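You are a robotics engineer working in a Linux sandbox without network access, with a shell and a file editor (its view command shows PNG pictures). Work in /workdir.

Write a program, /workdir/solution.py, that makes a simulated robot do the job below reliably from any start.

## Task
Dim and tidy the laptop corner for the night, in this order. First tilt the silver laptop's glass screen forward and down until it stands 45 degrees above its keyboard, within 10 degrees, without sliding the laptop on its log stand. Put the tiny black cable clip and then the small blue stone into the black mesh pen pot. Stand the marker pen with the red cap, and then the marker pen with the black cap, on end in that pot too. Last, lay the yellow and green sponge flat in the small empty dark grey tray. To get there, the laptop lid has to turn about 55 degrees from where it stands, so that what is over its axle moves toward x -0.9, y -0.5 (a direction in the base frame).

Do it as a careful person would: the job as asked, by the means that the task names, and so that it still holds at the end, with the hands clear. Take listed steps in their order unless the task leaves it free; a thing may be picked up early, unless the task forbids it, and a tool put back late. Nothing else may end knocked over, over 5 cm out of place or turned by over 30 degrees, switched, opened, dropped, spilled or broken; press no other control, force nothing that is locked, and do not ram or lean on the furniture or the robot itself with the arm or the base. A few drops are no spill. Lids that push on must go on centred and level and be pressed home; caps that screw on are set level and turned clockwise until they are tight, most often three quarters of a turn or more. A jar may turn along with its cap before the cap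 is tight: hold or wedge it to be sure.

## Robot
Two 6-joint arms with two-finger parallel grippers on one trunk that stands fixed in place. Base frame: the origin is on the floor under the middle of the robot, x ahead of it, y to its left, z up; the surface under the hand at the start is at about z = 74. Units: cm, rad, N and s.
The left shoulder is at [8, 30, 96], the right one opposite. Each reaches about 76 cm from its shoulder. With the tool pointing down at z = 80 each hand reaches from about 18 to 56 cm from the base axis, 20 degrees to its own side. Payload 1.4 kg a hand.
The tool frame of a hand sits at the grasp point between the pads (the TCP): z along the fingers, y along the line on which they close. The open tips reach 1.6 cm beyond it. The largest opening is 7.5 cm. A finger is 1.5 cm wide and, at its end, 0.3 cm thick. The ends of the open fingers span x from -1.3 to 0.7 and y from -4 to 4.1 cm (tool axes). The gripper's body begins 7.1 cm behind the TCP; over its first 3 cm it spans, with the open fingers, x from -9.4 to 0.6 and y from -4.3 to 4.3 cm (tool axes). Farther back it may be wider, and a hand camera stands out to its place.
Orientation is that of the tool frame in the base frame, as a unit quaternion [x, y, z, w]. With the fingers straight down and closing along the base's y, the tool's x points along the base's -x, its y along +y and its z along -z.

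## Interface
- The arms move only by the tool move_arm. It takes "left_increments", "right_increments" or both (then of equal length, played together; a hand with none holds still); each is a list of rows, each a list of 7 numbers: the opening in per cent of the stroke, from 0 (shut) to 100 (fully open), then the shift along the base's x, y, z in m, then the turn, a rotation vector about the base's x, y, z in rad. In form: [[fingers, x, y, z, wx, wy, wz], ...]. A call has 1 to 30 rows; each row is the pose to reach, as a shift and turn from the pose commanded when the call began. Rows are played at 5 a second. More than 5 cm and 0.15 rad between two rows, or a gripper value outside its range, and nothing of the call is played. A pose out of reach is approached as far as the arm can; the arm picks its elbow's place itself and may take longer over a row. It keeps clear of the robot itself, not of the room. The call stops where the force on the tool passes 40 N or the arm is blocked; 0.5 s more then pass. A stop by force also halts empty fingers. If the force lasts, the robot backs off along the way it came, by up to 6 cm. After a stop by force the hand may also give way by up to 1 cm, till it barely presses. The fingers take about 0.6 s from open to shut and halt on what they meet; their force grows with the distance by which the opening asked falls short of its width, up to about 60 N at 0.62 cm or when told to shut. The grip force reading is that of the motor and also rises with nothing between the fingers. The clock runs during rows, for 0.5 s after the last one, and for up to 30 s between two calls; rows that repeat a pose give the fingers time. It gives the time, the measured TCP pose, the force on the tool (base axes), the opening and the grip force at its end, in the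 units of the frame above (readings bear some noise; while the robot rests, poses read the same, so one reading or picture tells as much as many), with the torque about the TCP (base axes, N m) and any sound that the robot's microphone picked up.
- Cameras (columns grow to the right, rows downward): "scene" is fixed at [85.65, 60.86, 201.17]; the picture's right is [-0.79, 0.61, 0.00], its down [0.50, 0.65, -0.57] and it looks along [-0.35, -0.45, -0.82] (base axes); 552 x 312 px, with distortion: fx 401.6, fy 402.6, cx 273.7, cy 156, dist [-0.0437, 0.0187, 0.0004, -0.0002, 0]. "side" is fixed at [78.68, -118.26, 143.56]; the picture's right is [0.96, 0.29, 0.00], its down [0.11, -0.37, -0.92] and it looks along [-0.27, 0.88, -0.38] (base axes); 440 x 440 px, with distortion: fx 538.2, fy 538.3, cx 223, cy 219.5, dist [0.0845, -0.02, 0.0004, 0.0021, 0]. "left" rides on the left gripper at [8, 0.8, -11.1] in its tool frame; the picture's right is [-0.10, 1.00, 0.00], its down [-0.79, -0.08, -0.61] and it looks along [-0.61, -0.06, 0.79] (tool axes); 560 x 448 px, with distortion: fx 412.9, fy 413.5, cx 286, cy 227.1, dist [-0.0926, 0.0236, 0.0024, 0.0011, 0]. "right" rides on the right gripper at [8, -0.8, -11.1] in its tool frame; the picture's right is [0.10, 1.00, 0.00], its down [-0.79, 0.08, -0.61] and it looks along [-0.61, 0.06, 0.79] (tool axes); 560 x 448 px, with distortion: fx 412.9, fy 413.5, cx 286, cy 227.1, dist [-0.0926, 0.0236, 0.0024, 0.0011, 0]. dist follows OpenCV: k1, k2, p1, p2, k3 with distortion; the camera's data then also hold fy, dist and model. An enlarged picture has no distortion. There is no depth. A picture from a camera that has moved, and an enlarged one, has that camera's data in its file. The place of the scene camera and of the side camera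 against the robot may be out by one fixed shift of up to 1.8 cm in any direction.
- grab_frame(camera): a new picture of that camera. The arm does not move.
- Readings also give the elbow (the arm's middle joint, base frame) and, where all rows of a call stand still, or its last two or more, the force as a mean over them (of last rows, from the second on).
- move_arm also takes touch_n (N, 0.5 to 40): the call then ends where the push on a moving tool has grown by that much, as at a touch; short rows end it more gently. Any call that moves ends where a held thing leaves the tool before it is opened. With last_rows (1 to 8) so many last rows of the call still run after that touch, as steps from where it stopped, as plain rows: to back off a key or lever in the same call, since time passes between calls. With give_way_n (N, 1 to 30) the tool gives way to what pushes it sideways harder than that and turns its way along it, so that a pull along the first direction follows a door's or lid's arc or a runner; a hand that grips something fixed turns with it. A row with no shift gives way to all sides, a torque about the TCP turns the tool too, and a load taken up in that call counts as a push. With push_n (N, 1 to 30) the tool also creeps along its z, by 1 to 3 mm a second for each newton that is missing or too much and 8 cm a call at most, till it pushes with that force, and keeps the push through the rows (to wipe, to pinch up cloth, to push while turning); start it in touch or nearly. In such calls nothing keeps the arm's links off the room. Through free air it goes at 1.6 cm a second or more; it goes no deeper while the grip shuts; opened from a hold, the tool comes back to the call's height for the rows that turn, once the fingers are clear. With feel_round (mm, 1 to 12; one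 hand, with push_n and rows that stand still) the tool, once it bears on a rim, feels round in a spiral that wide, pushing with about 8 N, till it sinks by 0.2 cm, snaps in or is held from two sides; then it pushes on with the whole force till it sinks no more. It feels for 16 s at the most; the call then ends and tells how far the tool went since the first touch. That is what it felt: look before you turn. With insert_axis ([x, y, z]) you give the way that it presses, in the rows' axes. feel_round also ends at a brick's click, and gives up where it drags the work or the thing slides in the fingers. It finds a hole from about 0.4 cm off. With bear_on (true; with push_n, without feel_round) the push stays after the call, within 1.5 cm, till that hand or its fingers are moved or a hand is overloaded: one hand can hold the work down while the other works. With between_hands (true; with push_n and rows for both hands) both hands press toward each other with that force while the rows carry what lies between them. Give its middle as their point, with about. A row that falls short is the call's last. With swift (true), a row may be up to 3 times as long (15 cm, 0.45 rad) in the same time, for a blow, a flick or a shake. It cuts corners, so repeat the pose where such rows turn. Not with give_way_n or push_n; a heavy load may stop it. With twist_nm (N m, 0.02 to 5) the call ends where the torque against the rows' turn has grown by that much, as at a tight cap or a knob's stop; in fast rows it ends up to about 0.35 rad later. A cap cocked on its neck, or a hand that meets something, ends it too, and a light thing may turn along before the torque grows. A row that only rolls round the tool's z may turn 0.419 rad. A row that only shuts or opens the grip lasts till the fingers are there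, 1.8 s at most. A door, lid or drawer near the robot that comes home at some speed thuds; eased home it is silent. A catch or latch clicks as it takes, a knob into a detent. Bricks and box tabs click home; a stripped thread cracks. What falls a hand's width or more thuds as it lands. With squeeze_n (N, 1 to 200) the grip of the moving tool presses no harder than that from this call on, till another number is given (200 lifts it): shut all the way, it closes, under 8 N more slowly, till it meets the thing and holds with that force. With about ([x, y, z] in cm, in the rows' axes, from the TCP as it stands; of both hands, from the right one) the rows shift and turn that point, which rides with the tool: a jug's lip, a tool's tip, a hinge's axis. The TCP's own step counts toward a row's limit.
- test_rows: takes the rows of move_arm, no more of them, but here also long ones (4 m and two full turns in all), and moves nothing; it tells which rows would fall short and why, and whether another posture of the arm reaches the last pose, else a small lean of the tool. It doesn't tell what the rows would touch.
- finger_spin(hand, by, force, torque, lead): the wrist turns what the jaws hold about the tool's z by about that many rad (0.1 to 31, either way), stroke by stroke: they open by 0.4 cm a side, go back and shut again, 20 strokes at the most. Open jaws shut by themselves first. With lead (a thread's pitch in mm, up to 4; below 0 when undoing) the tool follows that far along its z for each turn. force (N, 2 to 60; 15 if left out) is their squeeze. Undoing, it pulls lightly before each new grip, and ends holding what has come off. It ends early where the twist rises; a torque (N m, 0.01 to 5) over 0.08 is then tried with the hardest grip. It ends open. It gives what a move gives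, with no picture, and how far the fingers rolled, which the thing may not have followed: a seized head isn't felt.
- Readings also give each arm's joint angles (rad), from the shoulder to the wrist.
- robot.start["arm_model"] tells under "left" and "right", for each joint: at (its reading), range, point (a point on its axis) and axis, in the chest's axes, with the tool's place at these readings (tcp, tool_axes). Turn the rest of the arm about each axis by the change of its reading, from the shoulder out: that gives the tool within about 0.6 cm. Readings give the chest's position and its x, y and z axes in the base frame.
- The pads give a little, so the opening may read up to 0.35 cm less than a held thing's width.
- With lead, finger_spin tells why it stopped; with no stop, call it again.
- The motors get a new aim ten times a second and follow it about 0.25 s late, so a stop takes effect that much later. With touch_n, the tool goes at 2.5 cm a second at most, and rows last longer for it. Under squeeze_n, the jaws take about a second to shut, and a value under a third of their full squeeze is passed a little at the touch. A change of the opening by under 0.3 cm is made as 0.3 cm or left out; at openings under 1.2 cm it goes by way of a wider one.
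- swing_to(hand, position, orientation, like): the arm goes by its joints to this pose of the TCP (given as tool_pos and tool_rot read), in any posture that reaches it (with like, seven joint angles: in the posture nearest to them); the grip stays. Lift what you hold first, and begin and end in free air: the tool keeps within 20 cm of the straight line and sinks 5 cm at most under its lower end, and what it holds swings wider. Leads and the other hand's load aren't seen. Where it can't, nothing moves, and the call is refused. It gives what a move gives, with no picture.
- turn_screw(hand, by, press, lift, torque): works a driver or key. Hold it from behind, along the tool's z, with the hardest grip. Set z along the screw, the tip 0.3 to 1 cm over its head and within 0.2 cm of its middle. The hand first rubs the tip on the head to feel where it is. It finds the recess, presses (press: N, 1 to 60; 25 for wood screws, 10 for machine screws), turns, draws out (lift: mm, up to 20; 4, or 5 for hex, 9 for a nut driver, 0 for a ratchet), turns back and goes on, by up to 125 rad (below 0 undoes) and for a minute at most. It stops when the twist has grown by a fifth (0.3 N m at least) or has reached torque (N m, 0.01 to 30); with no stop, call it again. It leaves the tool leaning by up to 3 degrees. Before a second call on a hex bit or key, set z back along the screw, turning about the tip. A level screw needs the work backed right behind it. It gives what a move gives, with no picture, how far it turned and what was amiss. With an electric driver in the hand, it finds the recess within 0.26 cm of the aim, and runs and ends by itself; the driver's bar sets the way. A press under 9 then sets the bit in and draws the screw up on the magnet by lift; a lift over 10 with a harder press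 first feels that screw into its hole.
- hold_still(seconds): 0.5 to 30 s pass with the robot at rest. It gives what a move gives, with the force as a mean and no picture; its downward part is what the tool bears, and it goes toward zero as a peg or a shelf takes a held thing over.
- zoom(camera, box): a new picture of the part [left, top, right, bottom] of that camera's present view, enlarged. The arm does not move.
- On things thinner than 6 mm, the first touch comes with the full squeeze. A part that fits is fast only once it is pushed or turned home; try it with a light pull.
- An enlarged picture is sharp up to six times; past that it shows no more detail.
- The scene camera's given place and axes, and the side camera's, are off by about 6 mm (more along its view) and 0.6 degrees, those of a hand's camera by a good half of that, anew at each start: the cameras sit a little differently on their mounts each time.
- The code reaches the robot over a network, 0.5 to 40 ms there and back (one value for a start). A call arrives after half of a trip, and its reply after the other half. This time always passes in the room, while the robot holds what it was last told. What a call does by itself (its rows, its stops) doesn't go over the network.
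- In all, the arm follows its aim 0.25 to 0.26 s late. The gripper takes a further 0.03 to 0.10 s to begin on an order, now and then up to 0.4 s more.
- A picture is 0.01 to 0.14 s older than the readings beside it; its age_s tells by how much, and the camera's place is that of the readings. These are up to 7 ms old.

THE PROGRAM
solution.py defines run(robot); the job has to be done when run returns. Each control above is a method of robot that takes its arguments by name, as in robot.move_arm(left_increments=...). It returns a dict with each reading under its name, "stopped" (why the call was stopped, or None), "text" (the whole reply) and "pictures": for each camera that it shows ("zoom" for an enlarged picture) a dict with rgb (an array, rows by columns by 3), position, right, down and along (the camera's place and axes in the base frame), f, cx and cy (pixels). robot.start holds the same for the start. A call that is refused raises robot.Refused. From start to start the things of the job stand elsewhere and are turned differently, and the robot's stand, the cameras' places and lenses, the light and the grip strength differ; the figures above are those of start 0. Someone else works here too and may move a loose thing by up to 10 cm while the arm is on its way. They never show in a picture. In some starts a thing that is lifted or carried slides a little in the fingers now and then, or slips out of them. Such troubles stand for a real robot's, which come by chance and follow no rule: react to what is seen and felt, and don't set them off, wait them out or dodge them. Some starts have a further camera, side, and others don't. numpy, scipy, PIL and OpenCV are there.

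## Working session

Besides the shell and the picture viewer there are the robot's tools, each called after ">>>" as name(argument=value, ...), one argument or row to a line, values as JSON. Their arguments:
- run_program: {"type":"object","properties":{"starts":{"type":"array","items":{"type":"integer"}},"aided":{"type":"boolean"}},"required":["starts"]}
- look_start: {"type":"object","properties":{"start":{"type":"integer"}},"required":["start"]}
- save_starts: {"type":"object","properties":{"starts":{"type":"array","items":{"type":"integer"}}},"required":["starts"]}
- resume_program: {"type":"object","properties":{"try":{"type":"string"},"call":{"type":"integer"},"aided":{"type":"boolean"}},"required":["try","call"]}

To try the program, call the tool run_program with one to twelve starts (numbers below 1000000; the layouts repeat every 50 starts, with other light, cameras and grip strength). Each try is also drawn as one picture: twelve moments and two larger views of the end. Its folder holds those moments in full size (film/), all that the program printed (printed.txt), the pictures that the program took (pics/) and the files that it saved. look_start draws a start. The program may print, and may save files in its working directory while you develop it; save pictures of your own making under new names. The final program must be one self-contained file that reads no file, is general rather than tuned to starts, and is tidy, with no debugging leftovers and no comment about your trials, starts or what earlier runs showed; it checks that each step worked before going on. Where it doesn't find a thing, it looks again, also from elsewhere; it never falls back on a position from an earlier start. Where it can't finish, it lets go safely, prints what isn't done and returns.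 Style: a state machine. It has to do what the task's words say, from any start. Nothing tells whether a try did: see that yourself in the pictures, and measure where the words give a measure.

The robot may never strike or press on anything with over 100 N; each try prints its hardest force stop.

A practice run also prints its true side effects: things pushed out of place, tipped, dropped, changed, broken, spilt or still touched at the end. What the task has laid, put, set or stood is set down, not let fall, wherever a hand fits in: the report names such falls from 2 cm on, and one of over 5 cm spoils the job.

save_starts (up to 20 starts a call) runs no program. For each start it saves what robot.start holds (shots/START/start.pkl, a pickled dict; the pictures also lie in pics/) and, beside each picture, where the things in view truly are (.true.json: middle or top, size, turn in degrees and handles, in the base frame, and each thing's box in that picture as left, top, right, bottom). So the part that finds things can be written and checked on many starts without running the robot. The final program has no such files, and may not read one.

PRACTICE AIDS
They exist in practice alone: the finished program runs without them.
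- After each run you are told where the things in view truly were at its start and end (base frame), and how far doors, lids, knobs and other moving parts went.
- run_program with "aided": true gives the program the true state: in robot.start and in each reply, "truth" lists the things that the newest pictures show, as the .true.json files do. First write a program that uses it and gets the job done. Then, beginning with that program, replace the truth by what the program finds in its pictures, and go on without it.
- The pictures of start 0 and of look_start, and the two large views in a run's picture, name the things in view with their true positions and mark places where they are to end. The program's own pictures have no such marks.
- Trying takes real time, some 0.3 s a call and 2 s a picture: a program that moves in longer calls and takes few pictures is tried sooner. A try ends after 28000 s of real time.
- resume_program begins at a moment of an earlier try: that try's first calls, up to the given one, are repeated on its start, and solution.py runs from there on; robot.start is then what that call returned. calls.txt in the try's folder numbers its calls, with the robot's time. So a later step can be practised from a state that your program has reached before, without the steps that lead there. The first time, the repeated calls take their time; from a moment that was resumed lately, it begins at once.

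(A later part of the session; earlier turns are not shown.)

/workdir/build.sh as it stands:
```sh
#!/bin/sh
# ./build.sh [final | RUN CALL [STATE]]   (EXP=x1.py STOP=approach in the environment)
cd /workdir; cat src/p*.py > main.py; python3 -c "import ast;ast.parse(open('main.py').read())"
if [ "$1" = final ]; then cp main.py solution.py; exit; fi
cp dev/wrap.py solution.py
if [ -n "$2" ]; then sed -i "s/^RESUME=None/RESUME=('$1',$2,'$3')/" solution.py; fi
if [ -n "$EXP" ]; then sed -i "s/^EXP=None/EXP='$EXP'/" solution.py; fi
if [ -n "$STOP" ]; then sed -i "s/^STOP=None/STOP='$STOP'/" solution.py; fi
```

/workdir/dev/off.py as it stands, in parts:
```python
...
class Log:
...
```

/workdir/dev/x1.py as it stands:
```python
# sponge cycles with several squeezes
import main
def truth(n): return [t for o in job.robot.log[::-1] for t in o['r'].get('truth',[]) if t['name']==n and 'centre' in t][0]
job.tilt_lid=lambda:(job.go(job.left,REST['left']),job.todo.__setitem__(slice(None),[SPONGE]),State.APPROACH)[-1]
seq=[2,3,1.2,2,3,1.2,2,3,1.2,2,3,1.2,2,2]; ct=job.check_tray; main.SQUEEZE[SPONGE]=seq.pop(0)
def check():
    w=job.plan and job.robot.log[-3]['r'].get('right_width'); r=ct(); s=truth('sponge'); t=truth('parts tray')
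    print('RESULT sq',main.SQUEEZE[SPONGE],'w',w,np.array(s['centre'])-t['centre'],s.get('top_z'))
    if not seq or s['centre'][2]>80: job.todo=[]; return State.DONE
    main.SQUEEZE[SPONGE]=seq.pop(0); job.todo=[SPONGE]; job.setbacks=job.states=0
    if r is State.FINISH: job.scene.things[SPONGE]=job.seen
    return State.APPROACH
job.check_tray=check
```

```bash
cd /workdir/dev; cat ../runs/025_start19/trace.txt; python3 - <<'E'
from off import *
G=Log('025_start19')
for i,o in enumerate(G.L):
    T=o['r'].get('truth',[]); p=[t for t in T if t['name']=='pen pot' and 'centre' in t]
    ms=[t for t in T if t['name']=='marker pen' and t['centre'][2]>78]
    if p and ms: print(i,o.get('states',''),o['name'][:4],[(np.round(np.array(t['centre'])-p[0]['centre']+[0,0,78.9],1).tolist(),t['tilt'],t['foot_top_z'][0]) for t in ms])
E
ls ../runs/025_start19/film
```

```text
[91 t237] survey [91 t237] aim [93 t241] offer align 0.96 [ 1.33 -1.28 -1.2 ]
pot 0.79 [-0.36 -0.17  0.  ] held 0.88 [-0.34 -0.25  0.79 -0.    0.01]
[96 t247] stand short 0.06 spot [-1.4   2.42  0.4 ] lean [-0.56  0.97  9.4 ] score 8.7
ends [-0.8   1.08  0.29 -1.55  2.47 13.64]
[108 t277] check_pot standing marker with the red cap 0.66 [[-1.52  1.05  0.8 ]
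 [-2.    2.68 13.32]]
Done: stand the marker with the red cap in the pot.
[112 t292] approach [116 t303] grasp [121 t315] aim [124 t326] offer align 0.75 [-0.69 -0.8   0.  ]
pot 0.76 [-0.27 -0.37  0.  ] held 0.92 [-0.15  0.15  0.62  0.    0.02]
[127 t332] stand short -0.01 spot [ 2.7  -0.72  0.4 ] lean [ 1.08 -0.29  9.4 ] score 5.4
ends [ 1.2  -0.16  0.41  2.76 -0.53 13.75]
[140 t365] check_pot standing marker with the red cap 0.7 [[-1.52  1.05  0.8 ]
 [-2.    2.68 13.32]]
standing marker with the black cap 0.56 [[ 2.52 -0.02  0.8 ]
 [ 2.99 -0.7  13.41]]
Done: stand the marker with the black cap in the pot.
0 ['survey', 'aim'] star [([-19.6, -17.4, 80.6], 0, 79.7)]
1  move [([-9.4, -9.7, 85.5], 41, 80.3)]
2 ['offer'] grab [([-9.4, -9.7, 85.5], 41, 80.3)]
3  move [([-0.1, -0.6, 93.4], 89, 86.6)]
4  move [([-0.2, -0.7, 93.2], 89, 86.4)]
5 ['stand'] grab [([-0.2, -0.7, 93.2], 89, 86.4)]
6  move [([0.1, -0.9, 92.5], 89, 85.7)]
7  move [([0.2, -0.8, 91.4], 89, 84.5)]
8  move [([0.2, -0.9, 89.5], 89, 82.6)]
9  move [([-0.3, 0.1, 87.2], 89, 80.4)]
10  move [([-0.7, 0.7, 84.4], 89, 77.5)]
11  move [([-0.9, 0.9, 82.6], 89, 75.8)]
12  move [([-0.9, 1.0, 81.4], 89, 74.5)]
13  move [([-1.2, 1.6, 81.4], 90, 74.6)]
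14  move [([-1.3, 1.6, 81.4], 90, 74.5)]
15  move [([-1.0, 1.9, 81.2], 87, 74.3)]
16  move [([-1.0, 1.9, 81.2], 87, 74.3)]
17 ['check_pot'] move [([-1.0, 1.9, 81.2], 87, 74.3)]
18  move [([-1.0, 1.9, 81.2], 87, 74.3)]
19  grab [([-1.0, 1.9, 81.2], 87, 74.3)]
20  move [([-1.0, 1.9, 81.2], 87, 74.3)]
21 ['approach'] grab [([-1.0, 1.9, 81.2], 87, 74.3)]
22  move [([-1.0, 1.9, 81.2], 87, 74.3)]
23  grab [([-1.0, 1.9, 81.2], 87, 74.3)]
24  move [([-1.0, 1.9, 81.2], 87, 74.3)]
25 ['grasp'] grab [([-1.0, 1.9, 81.2], 87, 74.3)]
26  move [([-1.0, 1.9, 81.2], 87, 74.3)]
27  move [([-1.0, 1.9, 81.2], 87, 74.3)]
28  move [([-1.0, 1.9, 81.2], 87, 74.3)]
29  move [([-1.0, 1.9, 81.2], 87, 74.3)]
30 ['aim'] move [([-1.0, 1.9, 81.2], 87, 74.3), ([-11.0, -2.9, 80.5], 1, 79.4)]
31  move [([-1.0, 1.9, 81.2], 87, 74.3), ([-12.3, -10.9, 98.5], 47, 93.0)]
32  move [([-1.0, 1.9, 81.2], 87, 74.3), ([-4.7, -13.3, 84.9], 48, 79.3)]
33 ['offer'] grab [([-1.0, 1.9, 81.2], 87, 74.3), ([-4.7, -13.3, 84.9], 48, 79.3)]
34  move [([-1.0, 1.9, 81.2], 87, 74.3), ([-1.0, -0.6, 95.8], 102, 89.0)]
35  move [([-1.0, 1.9, 81.2], 87, 74.3), ([-1.1, -0.6, 95.7], 102, 88.9)]
36 ['stand'] grab [([-1.0, 1.9, 81.2], 87, 74.3), ([-1.1, -0.6, 95.7], 102, 88.9)]
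37  move [([-1.0, 1.9, 81.2], 87, 74.3), ([-1.3, -0.7, 94.8], 101, 87.9)]
38  move [([-1.0, 1.9, 81.2], 87, 74.3), ([-1.3, -0.6, 92.9], 101, 86.1)]
39  move [([-1.0, 1.9, 81.2], 87, 74.3), ([-1.2, -0.7, 91.1], 101, 84.3)]
40  move [([-1.0, 1.9, 81.2], 87, 74.3), ([-1.2, -0.8, 89.3], 101, 82.4)]
41  move [([-1.0, 1.9, 81.2], 87, 74.3), ([0.1, -1.1, 86.9], 101, 80.1)]
42  move [([-1.0, 1.9, 81.2], 87, 74.3), ([1.0, -0.8, 84.4], 101, 77.5)]
43  move [([-1.0, 1.9, 81.2], 87, 74.3), ([1.3, -0.8, 82.6], 102, 75.8)]
44  move [([-1.0, 1.9, 81.2], 87, 74.3), ([1.2, -0.9, 81.2], 101, 74.3)]
45  move [([-1.2, 1.9, 81.2], 87, 74.3), ([2.2, -0.6, 81.8], 84, 75.0)]
46  move [([-1.3, 1.9, 81.2], 87, 74.3), ([2.1, -0.6, 81.2], 84, 74.3)]
47  move [([-1.3, 1.9, 81.2], 87, 74.3), ([2.3, -0.6, 81.2], 83, 74.3)]
48  move [([-1.3, 1.9, 81.2], 87, 74.3), ([2.3, -0.6, 81.2], 83, 74.3)]
49 ['check_pot'] move [([-1.3, 1.9, 81.2], 87, 74.3), ([2.3, -0.6, 81.2], 83, 74.3)]
50  move [([-1.3, 1.9, 81.2], 87, 74.3), ([2.3, -0.6, 81.2], 83, 74.3)]
51  grab [([-1.3, 1.9, 81.2], 87, 74.3), ([2.3, -0.6, 81.2], 83, 74.3)]
52  move [([-1.3, 1.9, 81.2], 87, 74.3), ([2.3, -0.6, 81.2], 83, 74.3)]
53  grab [([-1.3, 1.9, 81.2], 87, 74.3), ([2.3, -0.6, 81.2], 83, 74.3)]
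00_0s.png
01_21s.png
02_68s.png
03_88s.png
04_109s.png
05_136s.png
06_162s.png
07_195s.png
08_237s.png
09_268s.png
10_322s.png
11_378s.png
```

```bash
cd /workdir; ./build.sh
```

```text
(no output)
```

>>> run_program(
  starts=[22,27,30,32,33,38,7,10],
  aided=true,
)

```text
start 22: the simulator could not run this start; take another

start 27: the program ran to its end; ended at 547 s after 188 calls; force stops 0; side effects: none; picture: runs/026_start27/film.png
truly, at the start (base frame, cm): laptop lid middle [64.0, 27.9, 95.8], turned to 100.1 degrees (shut 0.0, open 125.0); cable clip middle [35.3, -32.1, 75.1], turned 85.0 degrees; pen pot middle [59.8, -10.0, 78.9], turned 79.0 degrees; blue stone middle [35.6, -4.0, 75.2], turned -165.0 degrees; marker pen middle [41.6, -24.6, 74.9], turned 33.0 degrees; pen pot top [59.8, -10.0, 74.4], turned 79.0 degrees; marker pen middle [48.6, -10.8, 74.9], turned -124.0 degrees; sponge middle [38.0, -12.0, 75.6]; parts tray top [57.4, -26.6, 74.3], turned 58.0 degrees; laptop control key middle [44.7, 32.0, 84.2], slid to -0.0 (shut 0.0, open 0.2); laptop function key middle [45.8, 30.1, 84.2], slid to -0.0 (shut 0.0, open 0.2); laptop alt key middle [46.9, 28.2, 84.2], slid to -0.0 (shut 0.0, open 0.2); laptop shift key middle [47.1, 32.1, 84.2], slid to -0.0 (shut 0.0, open 0.2); laptop z key middle [48.8, 29.3, 84.2], slid to -0.0 (shut 0.0, open 0.2); laptop caps key middle [48.5, 34.2, 84.2], slid to -0.0 (shut 0.0, open 0.2); laptop a key middle [49.6, 32.3, 84.2], slid to -0.0 (shut 0.0, open 0.2)
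truly, at the end (base frame, cm): laptop lid middle [55.5, 23.0, 92.8], turned to 45.6 degrees (shut 0.0, open 125.0); cable clip middle [57.7, -11.4, 75.5], turned -31.0 degrees; pen pot middle [59.8, -10.2, 78.9], turned 79.0 degrees; blue stone middle [61.2, -8.8, 75.6], turned 174.0 degrees; marker pen middle [59.7, -12.9, 81.3], turned 148.0 degrees; pen pot top [59.8, -10.2, 74.4], turned 79.0 degrees; marker pen middle [57.8, -8.6, 81.2], turned -39.0 degrees; sponge middle [57.3, -26.9, 76.0]; parts tray top [57.4, -26.6, 74.3], turned 58.0 degrees; laptop control key middle [44.7, 32.0, 84.2], slid to -0.0 (shut 0.0, open 0.2); laptop shift key middle [47.1, 32.1, 84.2], slid to -0.0 (shut 0.0, open 0.2); laptop caps key middle [48.5, 34.2, 84.2], slid to -0.0 (shut 0.0, open 0.2); laptop function key middle [45.8, 30.1, 84.2], slid to -0.0 (shut 0.0, open 0.2); laptop tab key middle [50.3, 35.2, 84.2], slid to -0.0 (shut 0.0, open 0.2); laptop alt key middle [46.9, 28.2, 84.2], slid to -0.0 (shut 0.0, open 0.2); computer mouse middle [46.5, -53.1, 76.1], turned -92.0 degrees
truly, parts that move: laptop lid turns from 0 (shut) to 125 (open) degrees: 100.1 at the start, 45.6 to 100.1 on the way, 45.6 at the end; laptop control key slides from 0 (shut) to 2 (open) mm: -0 at the start, -0 to -0 on the way, -0 at the end; laptop function key slides from 0 (shut) to 2 (open) mm: -0 at the start, -0 to -0 on the way, -0 at the end; laptop alt key slides from 0 (shut) to 2 (open) mm: -0 at the start, -0 to -0 on the way, -0 at the end; laptop shift key slides from 0 (shut) to 2 (open) mm: -0 at the start, -0 to -0 on the way, -0 at the end; laptop z key slides from 0 (shut) to 2 (open) mm: -0 at the start, -0 to -0 on the way, -0 at the end; laptop caps key slides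 from 0 (shut) to 2 (open) mm: -0 at the start, -0 to -0 on the way, -0 at the end; laptop a key slides from 0 (shut) to 2 (open) mm: -0 at the start, -0 to -0 on the way, -0 at the end
cpu 218 calls 189

start 30: the program ran to its end; ended at 659 s after 235 calls; force stops 0; side effects: none; picture: runs/026_start30/film.png
truly, at the start (base frame, cm): laptop lid middle [64.0, 22.9, 95.8], turned to 100.1 degrees (shut 0.0, open 125.0); cable clip middle [39.9, -25.8, 75.1], turned 143.0 degrees; pen pot middle [59.4, -13.8, 78.9], turned 12.0 degrees; blue stone middle [44.5, -8.1, 75.2], turned -97.0 degrees; marker pen middle [43.0, -35.2, 74.9], turned 7.0 degrees; pen pot top [59.4, -13.8, 74.4], turned 12.0 degrees; marker pen middle [51.0, -15.0, 74.9], turned -90.0 degrees; sponge middle [35.5, -14.6, 75.6]; parts tray top [60.3, -34.4, 74.3], turned 78.0 degrees; laptop control key middle [44.7, 27.0, 84.2], slid to -0.0 (shut 0.0, open 0.2); laptop function key middle [45.8, 25.1, 84.2], slid to -0.0 (shut 0.0, open 0.2); laptop shift key middle [47.1, 27.1, 84.2], slid to -0.0 (shut 0.0, open 0.2); laptop caps key middle [48.5, 29.2, 84.2], slid to -0.0 (shut 0.0, open 0.2); laptop alt key middle [46.9, 23.2, 84.2], slid to -0.0 (shut 0.0, open 0.2); laptop a key middle [49.6, 27.3, 84.2], slid to -0.0 (shut 0.0, open 0.2); laptop z key middle [48.8, 24.3, 84.2], slid to -0.0 (shut 0.0, open 0.2)
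truly, at the end (base frame, cm): laptop lid middle [55.1, 17.8, 92.4], turned to 42.8 degrees (shut 0.0, open 125.0); cable clip middle [59.6, -15.8, 75.2], turned -84.0 degrees; pen pot middle [59.6, -13.5, 78.9], turned 13.0 degrees; blue stone middle [58.0, -12.9, 75.8], turned 162.0 degrees; marker pen middle [58.8, -12.2, 80.9], turned 158.0 degrees; pen pot top [59.6, -13.5, 74.4], turned 13.0 degrees; marker pen middle [61.3, -15.1, 81.2], turned -26.0 degrees; sponge middle [60.1, -34.6, 76.0]; parts tray top [60.3, -34.4, 74.3], turned 78.0 degrees; laptop shift key middle [47.1, 27.1, 84.2], slid to -0.0 (shut 0.0, open 0.2); computer mouse middle [46.5, -58.1, 76.1], turned -92.0 degrees; computer mouse scroll wheel middle [49.2, -57.9, 76.7], turned to -0.0 degrees (shut 0.0, open 360.0); charging pad middle [56.2, -50.0, 74.5], turned -90.0 degrees; parts tray middle [60.3, -34.4, 74.8], turned 78.0 degrees; laptop space key middle [50.7, 16.6, 84.2], slid to -0.0 (shut 0.0, open 0.2)
truly, parts that move: laptop lid turns from 0 (shut) to 125 (open) degrees: 100.1 at the start, 42.8 to 100.1 on the way, 42.8 at the end; laptop control key slides from 0 (shut) to 2 (open) mm: -0 at the start, -0 to -0 on the way, -0 at the end; laptop function key slides from 0 (shut) to 2 (open) mm: -0 at the start, -0 to -0 on the way, -0 at the end; laptop shift key slides from 0 (shut) to 2 (open) mm: -0 at the start, -0 to -0 on the way, -0 at the end; laptop caps key slides from 0 (shut) to 2 (open) mm: -0 at the start, -0 to -0 on the way, -0 at the end; laptop alt key slides from 0 (shut) to 2 (open) mm: -0 at the start, -0 to -0 on the way, -0 at the end; laptop a key slides from 0 (shut) to 2 (open) mm: -0 at the start, -0 to -0 on the way, -0 at the end; laptop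 z key slides from 0 (shut) to 2 (open) mm: -0 at the start, -0 to -0 on the way, -0 at the end
Setback in AIM: the pen pot is not where it was
Setback in AIM: the pen pot is not where it was
cpu 243 calls 236

start 32: the program ran to its end; ended at 565 s after 199 calls; force stops 0; side effects: none; picture: runs/026_start32/film.png
truly, at the start (base frame, cm): laptop lid middle [59.0, 27.9, 95.8], turned to 100.1 degrees (shut 0.0, open 125.0); cable clip middle [28.9, -30.8, 75.1], turned -18.0 degrees; pen pot middle [56.8, -10.4, 78.9], turned -83.0 degrees; blue stone middle [41.6, -2.8, 75.2], turned -178.0 degrees; marker pen middle [44.7, -36.8, 74.9], turned -12.0 degrees; pen pot top [56.8, -10.4, 74.4], turned -83.0 degrees; marker pen middle [43.3, -11.2, 74.9], turned 43.0 degrees; sponge middle [29.8, -10.7, 75.6]; parts tray top [49.4, -26.0, 74.3], turned -98.0 degrees; laptop function key middle [40.8, 30.1, 84.2], slid to -0.0 (shut 0.0, open 0.2); laptop control key middle [39.7, 32.0, 84.2], slid to -0.0 (shut 0.0, open 0.2); laptop alt key middle [41.9, 28.2, 84.2], slid to -0.0 (shut 0.0, open 0.2); laptop shift key middle [42.1, 32.1, 84.2], slid to -0.0 (shut 0.0, open 0.2); laptop z key middle [43.8, 29.3, 84.2], slid to -0.0 (shut 0.0, open 0.2); laptop a key middle [44.6, 32.3, 84.2], slid to -0.0 (shut 0.0, open 0.2); laptop caps key middle [43.5, 34.2, 84.2], slid to -0.0 (shut 0.0, open 0.2)
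truly, at the end (base frame, cm): laptop lid middle [50.5, 23.0, 92.8], turned to 45.8 degrees (shut 0.0, open 125.0); cable clip middle [56.0, -11.6, 75.5], turned 29.0 degrees; pen pot middle [57.4, -11.0, 78.9], turned -80.0 degrees; blue stone middle [57.6, -9.6, 75.8], turned 129.0 degrees; marker pen middle [57.7, -10.3, 80.6], turned 118.0 degrees; pen pot top [57.4, -11.0, 74.4], turned -80.0 degrees; marker pen middle [57.0, -13.8, 81.3], turned -2.0 degrees; sponge middle [49.4, -26.1, 76.0]; parts tray top [49.4, -26.0, 74.3], turned -98.0 degrees; laptop shift key middle [42.1, 32.1, 84.2], slid to -0.0 (shut 0.0, open 0.2); computer mouse middle [41.5, -53.1, 76.1], turned -92.0 degrees; computer mouse scroll wheel middle [44.2, -52.9, 76.7], turned to -0.0 degrees (shut 0.0, open 360.0); parts tray middle [49.4, -26.0, 74.8], turned -98.0 degrees; charging pad middle [51.2, -45.0, 74.5], turned -90.0 degrees; laptop space key middle [45.7, 21.6, 84.2], slid to -0.0 (shut 0.0, open 0.2); laptop middle [47.9, 19.5, 83.5], turned -60.0 degrees
truly, parts that move: laptop lid turns from 0 (shut) to 125 (open) degrees: 100.1 at the start, 45.8 to 100.1 on the way, 45.8 at the end; laptop function key slides from 0 (shut) to 2 (open) mm: -0 at the start, -0 to -0 on the way, -0 at the end; laptop control key slides from 0 (shut) to 2 (open) mm: -0 at the start, -0 to -0 on the way, -0 at the end; laptop alt key slides from 0 (shut) to 2 (open) mm: -0 at the start, -0 to -0 on the way, -0 at the end; laptop shift key slides from 0 (shut) to 2 (open) mm: -0 at the start, -0 to -0 on the way, -0 at the end; laptop z key slides from 0 (shut) to 2 (open) mm: -0 at the start, -0 to -0 on the way, -0 at the end; laptop a key slides from 0 (shut) to 2 (open) mm: -0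 at the start, -0 to -0 on the way, -0 at the end; laptop caps key slides from 0 (shut) to 2 (open) mm: -0 at the start, -0 to -0 on the way, -0 at the end
Setback in STAND: a pose is out of reach
cpu 221 calls 200

start 33: the program ran to its end; ended at 559 s after 200 calls; force stops 0; side effects: none; picture: runs/026_start33/film.png
truly, at the start (base frame, cm): laptop lid middle [64.0, 27.9, 95.8], turned to 100.1 degrees (shut 0.0, open 125.0); cable clip middle [37.6, -28.4, 75.1], turned -162.0 degrees; pen pot middle [59.2, -9.6, 78.9], turned 173.0 degrees; blue stone middle [38.3, -3.6, 75.2], turned -98.0 degrees; marker pen middle [40.1, -19.5, 74.9], turned 2.0 degrees; pen pot top [59.2, -9.6, 74.4], turned 173.0 degrees; marker pen middle [48.2, -10.7, 74.9], turned 50.0 degrees; sponge middle [38.0, -12.0, 75.6]; parts tray top [59.1, -29.7, 74.3], turned 161.0 degrees; laptop control key middle [44.7, 32.0, 84.2], slid to -0.0 (shut 0.0, open 0.2); laptop function key middle [45.8, 30.1, 84.2], slid to -0.0 (shut 0.0, open 0.2); laptop alt key middle [46.9, 28.2, 84.2], slid to -0.0 (shut 0.0, open 0.2); laptop shift key middle [47.1, 32.1, 84.2], slid to -0.0 (shut 0.0, open 0.2); laptop z key middle [48.8, 29.3, 84.2], slid to -0.0 (shut 0.0, open 0.2); laptop caps key middle [48.5, 34.2, 84.2], slid to -0.0 (shut 0.0, open 0.2); laptop a key middle [49.6, 32.3, 84.2], slid to -0.0 (shut 0.0, open 0.2)
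truly, at the end (base frame, cm): laptop lid middle [55.4, 23.0, 92.7], turned to 44.8 degrees (shut 0.0, open 125.0); cable clip middle [58.1, -7.4, 75.2], turned -132.0 degrees; pen pot middle [59.4, -9.5, 78.9], turned 174.0 degrees; blue stone middle [60.0, -11.2, 75.6], turned -139.0 degrees; marker pen middle [60.9, -7.8, 81.2], turned 64.0 degrees; pen pot top [59.4, -9.5, 74.4], turned 174.0 degrees; marker pen middle [57.2, -9.9, 81.2], turned 177.0 degrees; sponge middle [58.2, -29.6, 76.0]; parts tray top [59.1, -29.7, 74.3], turned 162.0 degrees; laptop shift key middle [47.1, 32.1, 84.2], slid to -0.0 (shut 0.0, open 0.2); laptop a key middle [49.5, 32.3, 84.2], slid to -0.0 (shut 0.0, open 0.2); computer mouse middle [46.5, -53.1, 76.1], turned -92.0 degrees; laptop z key middle [48.8, 29.3, 84.2], slid to -0.0 (shut 0.0, open 0.2); computer mouse scroll wheel middle [49.2, -52.9, 76.7], turned to -0.0 degrees (shut 0.0, open 360.0); laptop d key middle [51.7, 28.5, 84.2], slid to -0.0 (shut 0.0, open 0.2); laptop two key middle [54.4, 32.5, 84.2], slid to -0.0 (shut 0.0, open 0.2)
truly, parts that move: laptop lid turns from 0 (shut) to 125 (open) degrees: 100.1 at the start, 44.8 to 100.1 on the way, 44.8 at the end; laptop control key slides from 0 (shut) to 2 (open) mm: -0 at the start, -0 to -0 on the way, -0 at the end; laptop function key slides from 0 (shut) to 2 (open) mm: -0 at the start, -0 to -0 on the way, -0 at the end; laptop alt key slides from 0 (shut) to 2 (open) mm: -0 at the start, -0 to -0 on the way, -0 at the end; laptop shift key slides from 0 (shut) to 2 (open) mm: -0 at the start, -0 to -0 on the way, -0 at the end; laptop z key slides from 0 (shut) to 2 (open) mm: -0 at the start, -0 to -0 on the way, -0 at the end; laptop caps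 key slides from 0 (shut) to 2 (open) mm: -0 at the start, -0 to -0 on the way, -0 at the end; laptop a key slides from 0 (shut) to 2 (open) mm: -0 at the start, -0 to -0 on the way, -0 at the end
Setback in APPROACH: the blue stone is not where it was
cpu 223 calls 201

start 38: the simulator could not run this start; take another

start 7: the program ran to its end; ended at 533 s after 183 calls; force stops 0; side effects: none; picture: runs/026_start7/film.png
truly, at the start (base frame, cm): laptop lid middle [59.0, 27.9, 95.8], turned to 100.1 degrees (shut 0.0, open 125.0); cable clip middle [37.5, -21.6, 75.1], turned -23.0 degrees; pen pot middle [56.2, -16.1, 78.9], turned 55.0 degrees; blue stone middle [32.2, -4.9, 75.2], turned 150.0 degrees; marker pen middle [31.5, -30.2, 74.9], turned -137.0 degrees; pen pot top [56.2, -16.1, 74.4], turned 55.0 degrees; marker pen middle [43.9, -8.2, 74.9], turned 90.0 degrees; sponge middle [35.6, -12.8, 75.6]; parts tray top [51.0, -30.4, 74.3], turned 101.0 degrees; laptop function key middle [40.8, 30.1, 84.2], slid to -0.0 (shut 0.0, open 0.2); laptop control key middle [39.7, 32.0, 84.2], slid to -0.0 (shut 0.0, open 0.2); laptop alt key middle [41.9, 28.2, 84.2], slid to -0.0 (shut 0.0, open 0.2); laptop shift key middle [42.1, 32.1, 84.2], slid to -0.0 (shut 0.0, open 0.2); laptop z key middle [43.8, 29.3, 84.2], slid to -0.0 (shut 0.0, open 0.2); laptop a key middle [44.6, 32.3, 84.2], slid to -0.0 (shut 0.0, open 0.2); laptop caps key middle [43.5, 34.2, 84.2], slid to -0.0 (shut 0.0, open 0.2)
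truly, at the end (base frame, cm): laptop lid middle [50.5, 23.1, 92.9], turned to 46.3 degrees (shut 0.0, open 125.0); cable clip middle [54.2, -16.7, 75.5], turned 163.0 degrees; pen pot middle [56.4, -16.6, 78.9], turned 56.0 degrees; blue stone middle [58.3, -16.5, 75.6], turned 29.0 degrees; marker pen middle [55.3, -14.5, 81.1], turned -63.0 degrees; pen pot top [56.4, -16.6, 74.4], turned 56.0 degrees; marker pen middle [57.6, -18.3, 81.1], turned 169.0 degrees; sponge middle [50.5, -30.2, 76.0]; parts tray top [51.0, -30.4, 74.3], turned 100.0 degrees; laptop shift key middle [42.1, 32.1, 84.2], slid to -0.0 (shut 0.0, open 0.2); computer mouse middle [41.5, -53.1, 76.1], turned -92.0 degrees; computer mouse scroll wheel middle [44.2, -52.9, 76.7], turned to -0.0 degrees (shut 0.0, open 360.0); parts tray middle [51.0, -30.4, 74.8], turned 100.0 degrees; charging pad middle [51.2, -45.0, 74.5], turned -90.0 degrees; laptop space key middle [45.7, 21.6, 84.2], slid to -0.0 (shut 0.0, open 0.2); laptop middle [47.9, 19.5, 83.5], turned -60.0 degrees
truly, parts that move: laptop lid turns from 0 (shut) to 125 (open) degrees: 100.1 at the start, 46.3 to 100.1 on the way, 46.3 at the end; laptop function key slides from 0 (shut) to 2 (open) mm: -0 at the start, -0 to -0 on the way, -0 at the end; laptop control key slides from 0 (shut) to 2 (open) mm: -0 at the start, -0 to -0 on the way, -0 at the end; laptop alt key slides from 0 (shut) to 2 (open) mm: -0 at the start, -0 to -0 on the way, -0 at the end; laptop shift key slides from 0 (shut) to 2 (open) mm: -0 at the start, -0 to -0 on the way, -0 at the end; laptop z key slides from 0 (shut) to 2 (open) mm: -0 at the start, -0 to -0 on the way, -0 at the end; laptop a key slides from 0 (shut) to 2 (open) mm: -0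 at the start, -0 to -0 on the way, -0 at the end; laptop caps key slides from 0 (shut) to 2 (open) mm: -0 at the start, -0 to -0 on the way, -0 at the end
Setback in APPROACH: the cable clip is not where it was
cpu 218 calls 184

start 10: the program ran to its end; ended at 608 s after 214 calls; force stops 0; side effects: none; picture: runs/026_start10/film.png
truly, at the start (base frame, cm): laptop lid middle [54.0, 27.9, 95.8], turned to 100.1 degrees (shut 0.0, open 125.0); cable clip middle [31.3, -25.9, 75.1], turned 78.0 degrees; pen pot middle [52.0, -7.0, 78.9], turned -90.0 degrees; blue stone middle [33.2, -5.6, 75.2], turned 67.0 degrees; marker pen middle [36.9, -30.3, 74.9], turned -84.0 degrees; pen pot top [52.0, -7.0, 74.4], turned -90.0 degrees; marker pen middle [40.5, -11.8, 74.9], turned 62.0 degrees; sponge middle [29.2, -15.6, 75.6]; parts tray top [48.2, -28.5, 74.3], turned 95.0 degrees; laptop control key middle [34.7, 32.0, 84.2], slid to -0.0 (shut 0.0, open 0.2); laptop function key middle [35.8, 30.1, 84.2], slid to -0.0 (shut 0.0, open 0.2); laptop alt key middle [36.9, 28.2, 84.2], slid to -0.0 (shut 0.0, open 0.2); laptop shift key middle [37.1, 32.1, 84.2], slid to -0.0 (shut 0.0, open 0.2); laptop z key middle [38.8, 29.3, 84.2], slid to -0.0 (shut 0.0, open 0.2); laptop caps key middle [38.5, 34.2, 84.2], slid to -0.0 (shut 0.0, open 0.2); laptop a key middle [39.6, 32.3, 84.2], slid to -0.0 (shut 0.0, open 0.2)
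truly, at the end (base frame, cm): laptop lid middle [45.3, 22.9, 92.6], turned to 44.0 degrees (shut 0.0, open 125.0); cable clip middle [52.1, -6.9, 75.2], turned -29.0 degrees; pen pot middle [53.4, -7.6, 78.9], turned -86.0 degrees; blue stone middle [54.8, -8.5, 75.8], turned 86.0 degrees; marker pen middle [52.4, -6.9, 80.6], turned 23.0 degrees; pen pot top [53.4, -7.6, 74.4], turned -86.0 degrees; marker pen middle [52.3, -9.8, 81.2], turned 76.0 degrees; sponge middle [48.1, -28.4, 76.0]; parts tray top [48.2, -28.5, 74.3], turned 95.0 degrees; laptop shift key middle [37.1, 32.1, 84.2], slid to -0.0 (shut 0.0, open 0.2); computer mouse middle [36.5, -53.1, 76.1], turned -92.0 degrees; computer mouse scroll wheel middle [39.2, -52.9, 76.7], turned to -0.0 degrees (shut 0.0, open 360.0); charging pad middle [46.2, -45.0, 74.5], turned -90.0 degrees; parts tray middle [48.2, -28.5, 74.8], turned 95.0 degrees; laptop t key middle [45.8, 25.7, 84.2], slid to -0.0 (shut 0.0, open 0.2); laptop space key middle [40.7, 21.6, 84.2], slid to -0.0 (shut 0.0, open 0.2)
truly, parts that move: laptop lid turns from 0 (shut) to 125 (open) degrees: 100.1 at the start, 44 to 100.1 on the way, 44 at the end; laptop control key slides from 0 (shut) to 2 (open) mm: -0 at the start, -0 to -0 on the way, -0 at the end; laptop function key slides from 0 (shut) to 2 (open) mm: -0 at the start, -0 to -0 on the way, -0 at the end; laptop alt key slides from 0 (shut) to 2 (open) mm: -0 at the start, -0 to -0 on the way, -0 at the end; laptop shift key slides from 0 (shut) to 2 (open) mm: -0 at the start, -0 to -0 on the way, -0 at the end; laptop z key slides from 0 (shut) to 2 (open) mm: -0 at the start, -0 to -0 on the way, -0 at the end; laptop caps key slides from 0 (shut) to 2 (open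) mm: -0 at the start, -0 to -0 on the way, -0 at the end; laptop a key slides from 0 (shut) to 2 (open) mm: -0 at the start, -0 to -0 on the way, -0 at the end
cpu 242 calls 215
```

```bash
cd /workdir/dev; python3 ev.py $(cd ../runs; ls -d 026_*)
```

```text
026_10 lid 44.0 pot moved 1.5 | clip [-0.8 -1.2] z75.2 | stone [1. 1.3] z75.8 | pen [-0.8 -0.9] z80.6 lean 31 foot 74.3 | pen [2.1 -1.3] z81.2 lean 4 foot 74.3 | sponge [-0.1 0.1 1.2] 77.6Traceback (most recent call last):
  File "/workdir/dev/ev.py", line 8, in <module>
    G=Log(d); last={}; first={}
  File "/workdir/dev/off.py", line 66, in __init__
    s.L=pickle.load(open(f'/workdir/runs/{d}/log.pkl','rb')); s.rb=R(); s.rb.start=s.L[0]['r']
                    ~~~~^^^^^^^^^^^^^^^^^^^^^^^^^^^^^^^^^^^
FileNotFoundError: [Errno 2] No such file or directory: '/workdir/runs/026_start22/log.pkl'
```

```bash
cd /workdir/dev; ls -la ../runs/026_start22 ../runs/026_start38; tail -3 ../runs/026_start22/*.txt ../runs/026_start38/*.txt; python3 ev.py 026_start{27,30,32,33,7}; free -m; df -h /workdir | tail -1; du -sh ../runs; grep -h "ends\|short\|Setback" ../runs/026_start{27,30,32,10}/trace.txt | cut -c1-170
```

```text
../runs/026_start22:
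total 2580
drwxr-xr-x  4 agent agent    4096 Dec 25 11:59 .
drwxr-xr-x 50 agent agent    4096 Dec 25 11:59 ..
drwxr-xr-x  2 agent agent   12288 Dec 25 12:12 .link
drwxr-xr-x  2 agent agent    4096 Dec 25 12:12 pics
-rw-r--r--  1 agent agent       0 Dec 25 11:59 printed.txt
-rw-r--r--  1 agent agent    2609 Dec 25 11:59 solution.py
-rw-r--r--  1 agent agent 2610709 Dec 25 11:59 start.pkl
-rw-r--r--  1 agent agent       0 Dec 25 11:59 trace.txt

../runs/026_start38:
total 2580
drwxr-xr-x  4 agent agent    4096 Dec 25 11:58 .
drwxr-xr-x 50 agent agent    4096 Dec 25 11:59 ..
drwxr-xr-x  2 agent agent   12288 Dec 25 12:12 .link
drwxr-xr-x  2 agent agent    4096 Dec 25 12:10 pics
-rw-r--r--  1 agent agent       0 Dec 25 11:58 printed.txt
-rw-r--r--  1 agent agent    2609 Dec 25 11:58 solution.py
-rw-r--r--  1 agent agent 2610712 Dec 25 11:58 start.pkl
-rw-r--r--  1 agent agent       0 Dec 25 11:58 trace.txt
026_27 lid 45.6 pot moved 0.2 | clip [-1.6 1.8] z75.5 | stone [1.6 -1.1] z75.6 | pen [-2.7 -0.4] z81.3 lean 1 foot 74.5 | pen [1.2 2.3] z81.2 lean 4 foot 74.3 | sponge [-0.1 -0.3 1.2] 77.6
026_30 lid 42.8 pot moved 0.4 | clip [-0.5 -2.2] z75.2 | stone [-1.4 0.9] z75.8 | pen [-0.5 1.4] z80.9 lean 23 foot 74.2 | pen [1.3 -1.9] z81.2 lean 7 foot 74.3 | sponge [-0.2 -0.2 1.2] 77.6
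026_32 lid 45.8 pot moved 0.8 | clip [0.3 -1.5] z75.5 | stone [-1.3 0.4] z75.8 | pen [-0.6 0.4] z80.6 lean 31 foot 74.2 | pen [2.7 -0.9] z81.3 lean 6 foot 74.5 | sponge [0. -0.1 1.2] 77.6
026_33 lid 44.8 pot moved 0.2 | clip [1.5 -2. ] z75.2 | stone [-0.8 1.6] z75.6 | pen [-1.3 -1.8] z81.2 lean 7 foot 74.3 | pen [2.1 0.6] z81.2 lean 7 foot 74.3 | sponge [-0.9 0.1 1.2] 77.6
026_7 lid 46.3 pot moved 0.5 | clip [-1.3 1.8] z75.5 | stone [1.1 -1.5] z75.6 | pen [1.1 2.1] z81.1 lean 2 foot 74.3 | pen [-0.7 -1.9] z81.1 lean 13 foot 74.3 | sponge [-0.5 0.2 1.2] 77.6
               total        used        free      shared  buff/cache   available
Mem:            3984         382        3172          13         653        3602
Swap:              0           0           0
/dev/vda        252G  3.9G   78G   5% /
2.3G	../runs
[95 t264] stand short 0.03 spot [-0.  -2.8  0.4] lean [-0.   -1.12  9.4 ] score 6.9
ends [ 0.12 -1.49  0.69  0.06 -3.13 14.02]
[143 t402] stand short -0.04 spot [-1.98  1.98  0.4 ] lean [-0.79  0.79  9.4 ] score 6.7
ends [-1.07  1.32  0.54 -2.23  2.36 13.89]
[84 t230] approach [88 t242] grasp [94 t256] aim Setback in AIM: the pen pot is not where it was
[98 t263] recover [99 t265] search [107 t283] aim Setback in AIM: the pen pot is not where it was
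[121 t325] stand short 0.21 spot [1.98 1.98 0.4 ] lean [0.79 0.79 9.4 ] score 9.6
ends [ 1.22  0.94  0.64  2.24  2.07 14.  ]
[188 t524] stand short 0.17 spot [ 1.98 -1.98  0.4 ] lean [ 0.79 -0.79  9.4 ] score 6.3
ends [ 0.9  -0.98  0.51  2.05 -2.07 13.85]
[96 t266] stand short 0.12 spot [ 1.98 -1.98  0.4 ] lean [ 0.79 -0.79  9.4 ] score 8.9
ends [ 1.02 -1.03  0.66  2.15 -2.19 14.  ]
[126 t350] stand short 0.5 spot [-1.4  -2.42  0.4 ] lean [-0.56 -0.97  9.4 ] score 10.9
Setback in STAND: a pose is out of reach
[143 t403] stand short 2.33 spot [-2.42 -1.4   0.4 ] lean [ 0.35 -1.67  9.4 ] score 7.9
[155 t445] stand short 0.14 spot [-0.72 -2.7   0.4 ] lean [-0.29 -1.08  9.4 ] score 6.2
ends [-0.32 -1.22  0.65 -0.76 -2.83 13.99]
[98 t276] stand short 0.22 spot [0.72 2.7  0.4 ] lean [0.29 1.08 9.4 ] score 7.6
ends [ 0.49  1.18  0.66  0.9   2.74 14.  ]
[147 t423] stand short 2.99 spot [-0.  -2.8  0.4] lean [-0.   -1.12  9.4 ] score 7.1
[158 t458] stand short 1.46 spot [-1.4  -2.42  0.4 ] lean [-0.56 -0.97  9.4 ] score 5.2
[170 t489] stand short 0.45 spot [-0.72 -2.7   0.4 ] lean [-0.29 -1.08  9.4 ] score 3.6
ends [-0.3  -1.26  0.6  -0.78 -2.78 13.95]tail: option used in invalid context -- 3
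```

```bash
cd /workdir/dev; cat > t41.py <<'E'
# markers in the pot by call: offset of the middle, z, tilt, foot z
from off import *
for d in sys.argv[1:]:
    G=Log(d); base=getattr(G,'base',0); print(d); last=None; p0=None; st=''
    for i,o in enumerate(G.L):
        T=o['r'].get('truth',[]); p=[t for t in T if t['name']=='pen pot' and 'centre' in t]
        ms=[t for t in T if t['name']=='marker pen' and p and np.linalg.norm(np.array(t['centre'])-p[0]['centre'])<6.5 and t['centre'][2]>78]
        if p and ms:
            p0=p0 or p[0]['centre']; op=o['args'].get('right_increments',[[0]])[-1][0] if o['name']=='move_arm' else 0
            s=' '.join('(%.1f %.1f %.1f t%d f%.1f)'%(*(np.array(t['centre'])-p[0]['centre']+[0,0,78.9]),t['tilt'],t['foot_top_z'][0]) for t in ms)+' pot %.1f %.1f t%d'%(*(np.array(p[0]['centre'])-p0)[:2],p[0]['tilt'])
            if s!=last: print(' ',base+i,st[:7],'o%d'%op,s)
            last=s
        st=o.get('states',[st])[-1]
E
python3 t41.py 026_start{30,32,10,27}
```

```text
026_start30
  126 stand o0 (2.1 0.7 84.1 t93 f77.3) pot 0.0 0.0 t0
  127 stand o0 (2.0 0.8 82.2 t93 f75.4) pot 0.0 0.0 t0
  128 stand o0 (1.9 0.8 81.2 t93 f74.3) pot 0.0 0.0 t0
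  129 stand o0 (1.5 0.8 81.2 t84 f74.4) pot 0.0 0.0 t0
  130 stand o0 (1.9 0.8 81.2 t85 f74.4) pot 0.0 0.0 t0
  131 stand o47 (1.9 1.2 81.2 t83 f74.3) pot 0.0 0.0 t0
  132 stand o47 (-0.9 1.2 80.9 t108 f74.2) pot 0.0 0.0 t0
  194 stand o0 (-0.9 1.2 80.9 t108 f74.2) (0.5 -2.2 84.1 t101 f77.3) pot 0.0 0.0 t0
  195 stand o0 (-0.9 1.2 80.9 t108 f74.2) (0.6 -2.2 82.1 t101 f75.3) pot 0.1 0.0 t0
  196 stand o0 (-0.9 1.2 80.9 t108 f74.2) (0.6 -2.3 81.2 t101 f74.3) pot 0.1 0.0 t0
  197 stand o0 (-0.8 1.3 80.9 t108 f74.2) (1.3 -1.6 81.2 t86 f74.3) pot 0.1 0.0 t0
  199 stand o47 (-0.8 1.3 80.9 t108 f74.2) (1.7 -1.6 81.2 t83 f74.3) pot 0.1 0.0 t0
026_start32
  101 stand o0 (1.2 -0.8 84.3 t87 f77.5) pot 0.0 0.0 t0
  102 stand o0 (1.3 -0.8 82.4 t88 f75.6) pot 0.0 0.0 t0
  103 stand o0 (1.1 -1.0 81.2 t88 f74.3) pot 0.1 -0.1 t0
  104 stand o0 (1.2 -1.8 81.3 t88 f74.4) pot 0.1 -0.1 t0
  105 stand o0 (1.4 -1.8 81.4 t88 f74.6) pot 0.1 -0.1 t0
  106 stand o47 (1.4 -1.9 81.2 t89 f74.3) pot 0.1 -0.1 t0
  128 stand o0 (1.5 -1.8 81.2 t87 f74.3) pot 0.1 -0.1 t0
  129 stand o0 (1.7 -1.7 81.2 t85 f74.3) pot 0.1 -0.1 t0
  130 stand o0 (1.8 -1.5 81.2 t83 f74.3) pot 0.3 -0.2 t0
  131 stand o0 (2.0 -1.5 81.2 t83 f74.3) pot 0.3 -0.2 t0
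  132 stand o0 (2.0 -1.5 81.2 t83 f74.3) (-0.7 -1.6 84.0 t93 f77.2) pot 0.3 -0.3 t0
  133 stand o0 (2.2 -0.6 81.2 t78 f74.3) (-0.8 -1.5 81.8 t93 f74.9) pot 0.3 -0.5 t0
  134 stand o0 (2.2 -0.5 81.2 t78 f74.3) (-0.7 -1.5 81.2 t93 f74.3) pot 0.4 -0.4 t0
  135 recover o0 (2.2 -0.1 81.1 t77 f74.3) pot 0.3 -0.6 t0
  149 stand o0 (2.2 -0.1 81.1 t77 f74.3) (-0.9 -0.9 84.4 t88 f77.5) pot 0.3 -0.6 t0
  150 stand o0 (2.2 -0.1 81.1 t77 f74.3) (-0.8 -0.8 83.5 t90 f76.6) pot 0.3 -0.6 t0
  151 stand o0 (2.2 -0.1 81.1 t77 f74.3) (-0.5 -0.7 83.5 t90 f76.6) pot 0.3 -0.6 t0
  152 stand o0 (2.2 -0.1 81.1 t77 f74.3) (-0.5 -0.7 83.5 t90 f76.7) pot 0.3 -0.6 t0
  153 stand o0 (2.2 -0.1 81.1 t77 f74.3) pot 0.3 -0.6 t0
  161 stand o0 (2.2 -0.1 81.1 t77 f74.3) (-0.1 -1.7 85.1 t91 f78.3) pot 0.3 -0.6 t0
  162 stand o0 (2.2 -0.1 81.1 t77 f74.3) (-0.1 -1.7 83.4 t91 f76.6) pot 0.3 -0.6 t0
  163 stand o0 (2.2 0.0 81.1 t77 f74.3) (0.0 -1.7 82.2 t91 f75.3) pot 0.3 -0.7 t0
  164 stand o0 (0.9 1.2 80.9 t87 f74.3) (-0.2 -2.6 82.2 t87 f75.4) pot 0.3 -0.7 t0
  165 stand o0 (0.7 0.8 80.7 t93 f74.3) (-0.1 -2.5 82.3 t88 f75.5) pot 0.3 -0.7 t0
  166 stand o47 (0.3 0.7 80.6 t98 f74.2) (-0.4 -2.8 81.3 t84 f74.5) pot 0.3 -0.7 t0
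026_start10
  103 stand o0 (0.8 1.4 84.3 t91 f77.5) pot 0.0 0.0 t0
  104 stand o0 (0.6 1.5 82.5 t91 f75.7) pot 0.0 0.0 t0
  105 stand o0 (0.8 1.5 81.2 t91 f74.4) pot 0.0 0.0 t0
  106 stand o0 (0.3 1.5 81.2 t90 f74.4) pot 0.0 0.0 t0
  107 stand o0 (0.4 1.6 81.2 t90 f74.4) pot 0.0 -0.1 t0
  108 stand o42 (0.2 2.0 81.1 t90 f74.3) pot 0.0 -0.1 t0
  109 stand o42 (0.1 2.4 81.1 t91 f74.3) pot 0.0 -0.1 t0
  153 stand o0 (0.1 2.4 81.1 t91 f74.3) (0.2 -1.6 83.9 t84 f77.0) pot 0.0 -0.1 t0
  154 stand o0 (0.0 2.4 81.1 t91 f74.3) (0.2 -1.6 83.6 t87 f76.8) pot 0.9 0.1 t0
  155 stand o0 (0.0 2.4 81.1 t91 f74.3) (0.3 -1.6 83.7 t86 f76.8) pot 0.9 0.1 t0
  156 stand o0 (0.0 2.4 81.1 t91 f74.3) pot 0.8 -0.2 t0
  164 stand o0 (0.0 2.4 81.1 t91 f74.3) (-1.2 -1.0 84.5 t82 f77.6) pot 0.8 -0.2 t0
  165 stand o0 (0.0 2.4 81.1 t92 f74.3) (-0.9 -1.1 82.6 t82 f75.7) pot 0.7 -0.3 t0
  166 stand o0 (0.1 2.5 81.1 t92 f74.3) (-0.7 -1.0 82.5 t84 f75.7) pot 1.1 -0.2 t0
  167 stand o0 (0.1 2.5 81.1 t92 f74.3) (-0.7 -1.0 82.6 t84 f75.7) pot 1.1 -0.2 t0
  168 stand o0 (-1.1 2.0 81.1 t102 f74.2) pot 0.9 -0.4 t0
  176 stand o0 (-1.0 2.1 81.1 t102 f74.2) (-0.8 -1.3 84.2 t85 f77.3) pot 0.8 -0.5 t0
  177 stand o0 (-1.1 2.1 81.1 t103 f74.2) (-0.8 -1.3 82.0 t84 f75.1) pot 0.8 -0.7 t0
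  178 stand o0 (-1.2 2.0 81.1 t103 f74.2) (-0.9 -1.3 81.1 t85 f74.3) pot 1.1 -0.7 t0
  179 stand o0 (-0.8 0.3 80.5 t121 f74.2) (-1.0 -2.2 81.2 t94 f74.3) pot 1.2 -0.6 t0
  180 stand o0 (-0.8 0.3 80.5 t121 f74.2) (-1.1 -2.2 81.2 t94 f74.3) pot 1.3 -0.6 t0
  181 stand o42 (-1.0 0.7 80.6 t121 f74.3) (-1.1 -2.2 81.2 t94 f74.3) pot 1.3 -0.6 t0
026_start27
  100 stand o0 (0.2 -1.7 84.4 t84 f77.5) pot 0.0 0.0 t0
  101 stand o0 (0.1 -1.6 82.4 t84 f75.5) pot 0.0 -0.3 t0
  102 stand o0 (0.2 -1.6 81.2 t84 f74.3) pot 0.0 -0.3 t0
  103 stand o0 (-0.1 -2.6 81.5 t93 f74.6) pot 0.0 -0.3 t0
  104 stand o0 (-0.1 -2.5 81.7 t93 f74.9) pot 0.0 -0.3 t0
  105 stand o0 (-0.1 -2.5 81.5 t93 f74.6) pot 0.0 -0.3 t0
  106 stand o47 (-0.1 -2.8 81.4 t91 f74.6) pot 0.0 -0.3 t0
  149 stand o0 (-0.1 -2.8 81.4 t91 f74.6) (-1.4 1.6 84.5 t85 f77.6) pot 0.0 -0.3 t0
  150 stand o0 (-0.1 -2.7 81.3 t91 f74.6) (-1.4 1.7 82.8 t86 f75.9) pot 0.0 -0.3 t0
  151 stand o0 (-0.1 -2.7 81.3 t91 f74.5) (-1.4 1.6 81.2 t86 f74.3) pot -0.1 -0.2 t0
  152 stand o0 (-0.1 -2.7 81.3 t91 f74.5) (-2.1 1.4 81.2 t92 f74.3) pot -0.1 -0.2 t0
  153 stand o0 (-0.1 -2.7 81.3 t91 f74.5) (-1.9 1.0 81.4 t93 f74.5) pot -0.1 -0.2 t0
  154 stand o0 (-0.1 -2.7 81.3 t91 f74.5) (-1.8 1.4 81.3 t94 f74.5) pot -0.1 -0.2 t0
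  155 stand o42 (-0.1 -2.7 81.3 t91 f74.5) (-2.0 1.6 81.2 t94 f74.3) pot -0.1 -0.2 t0
```

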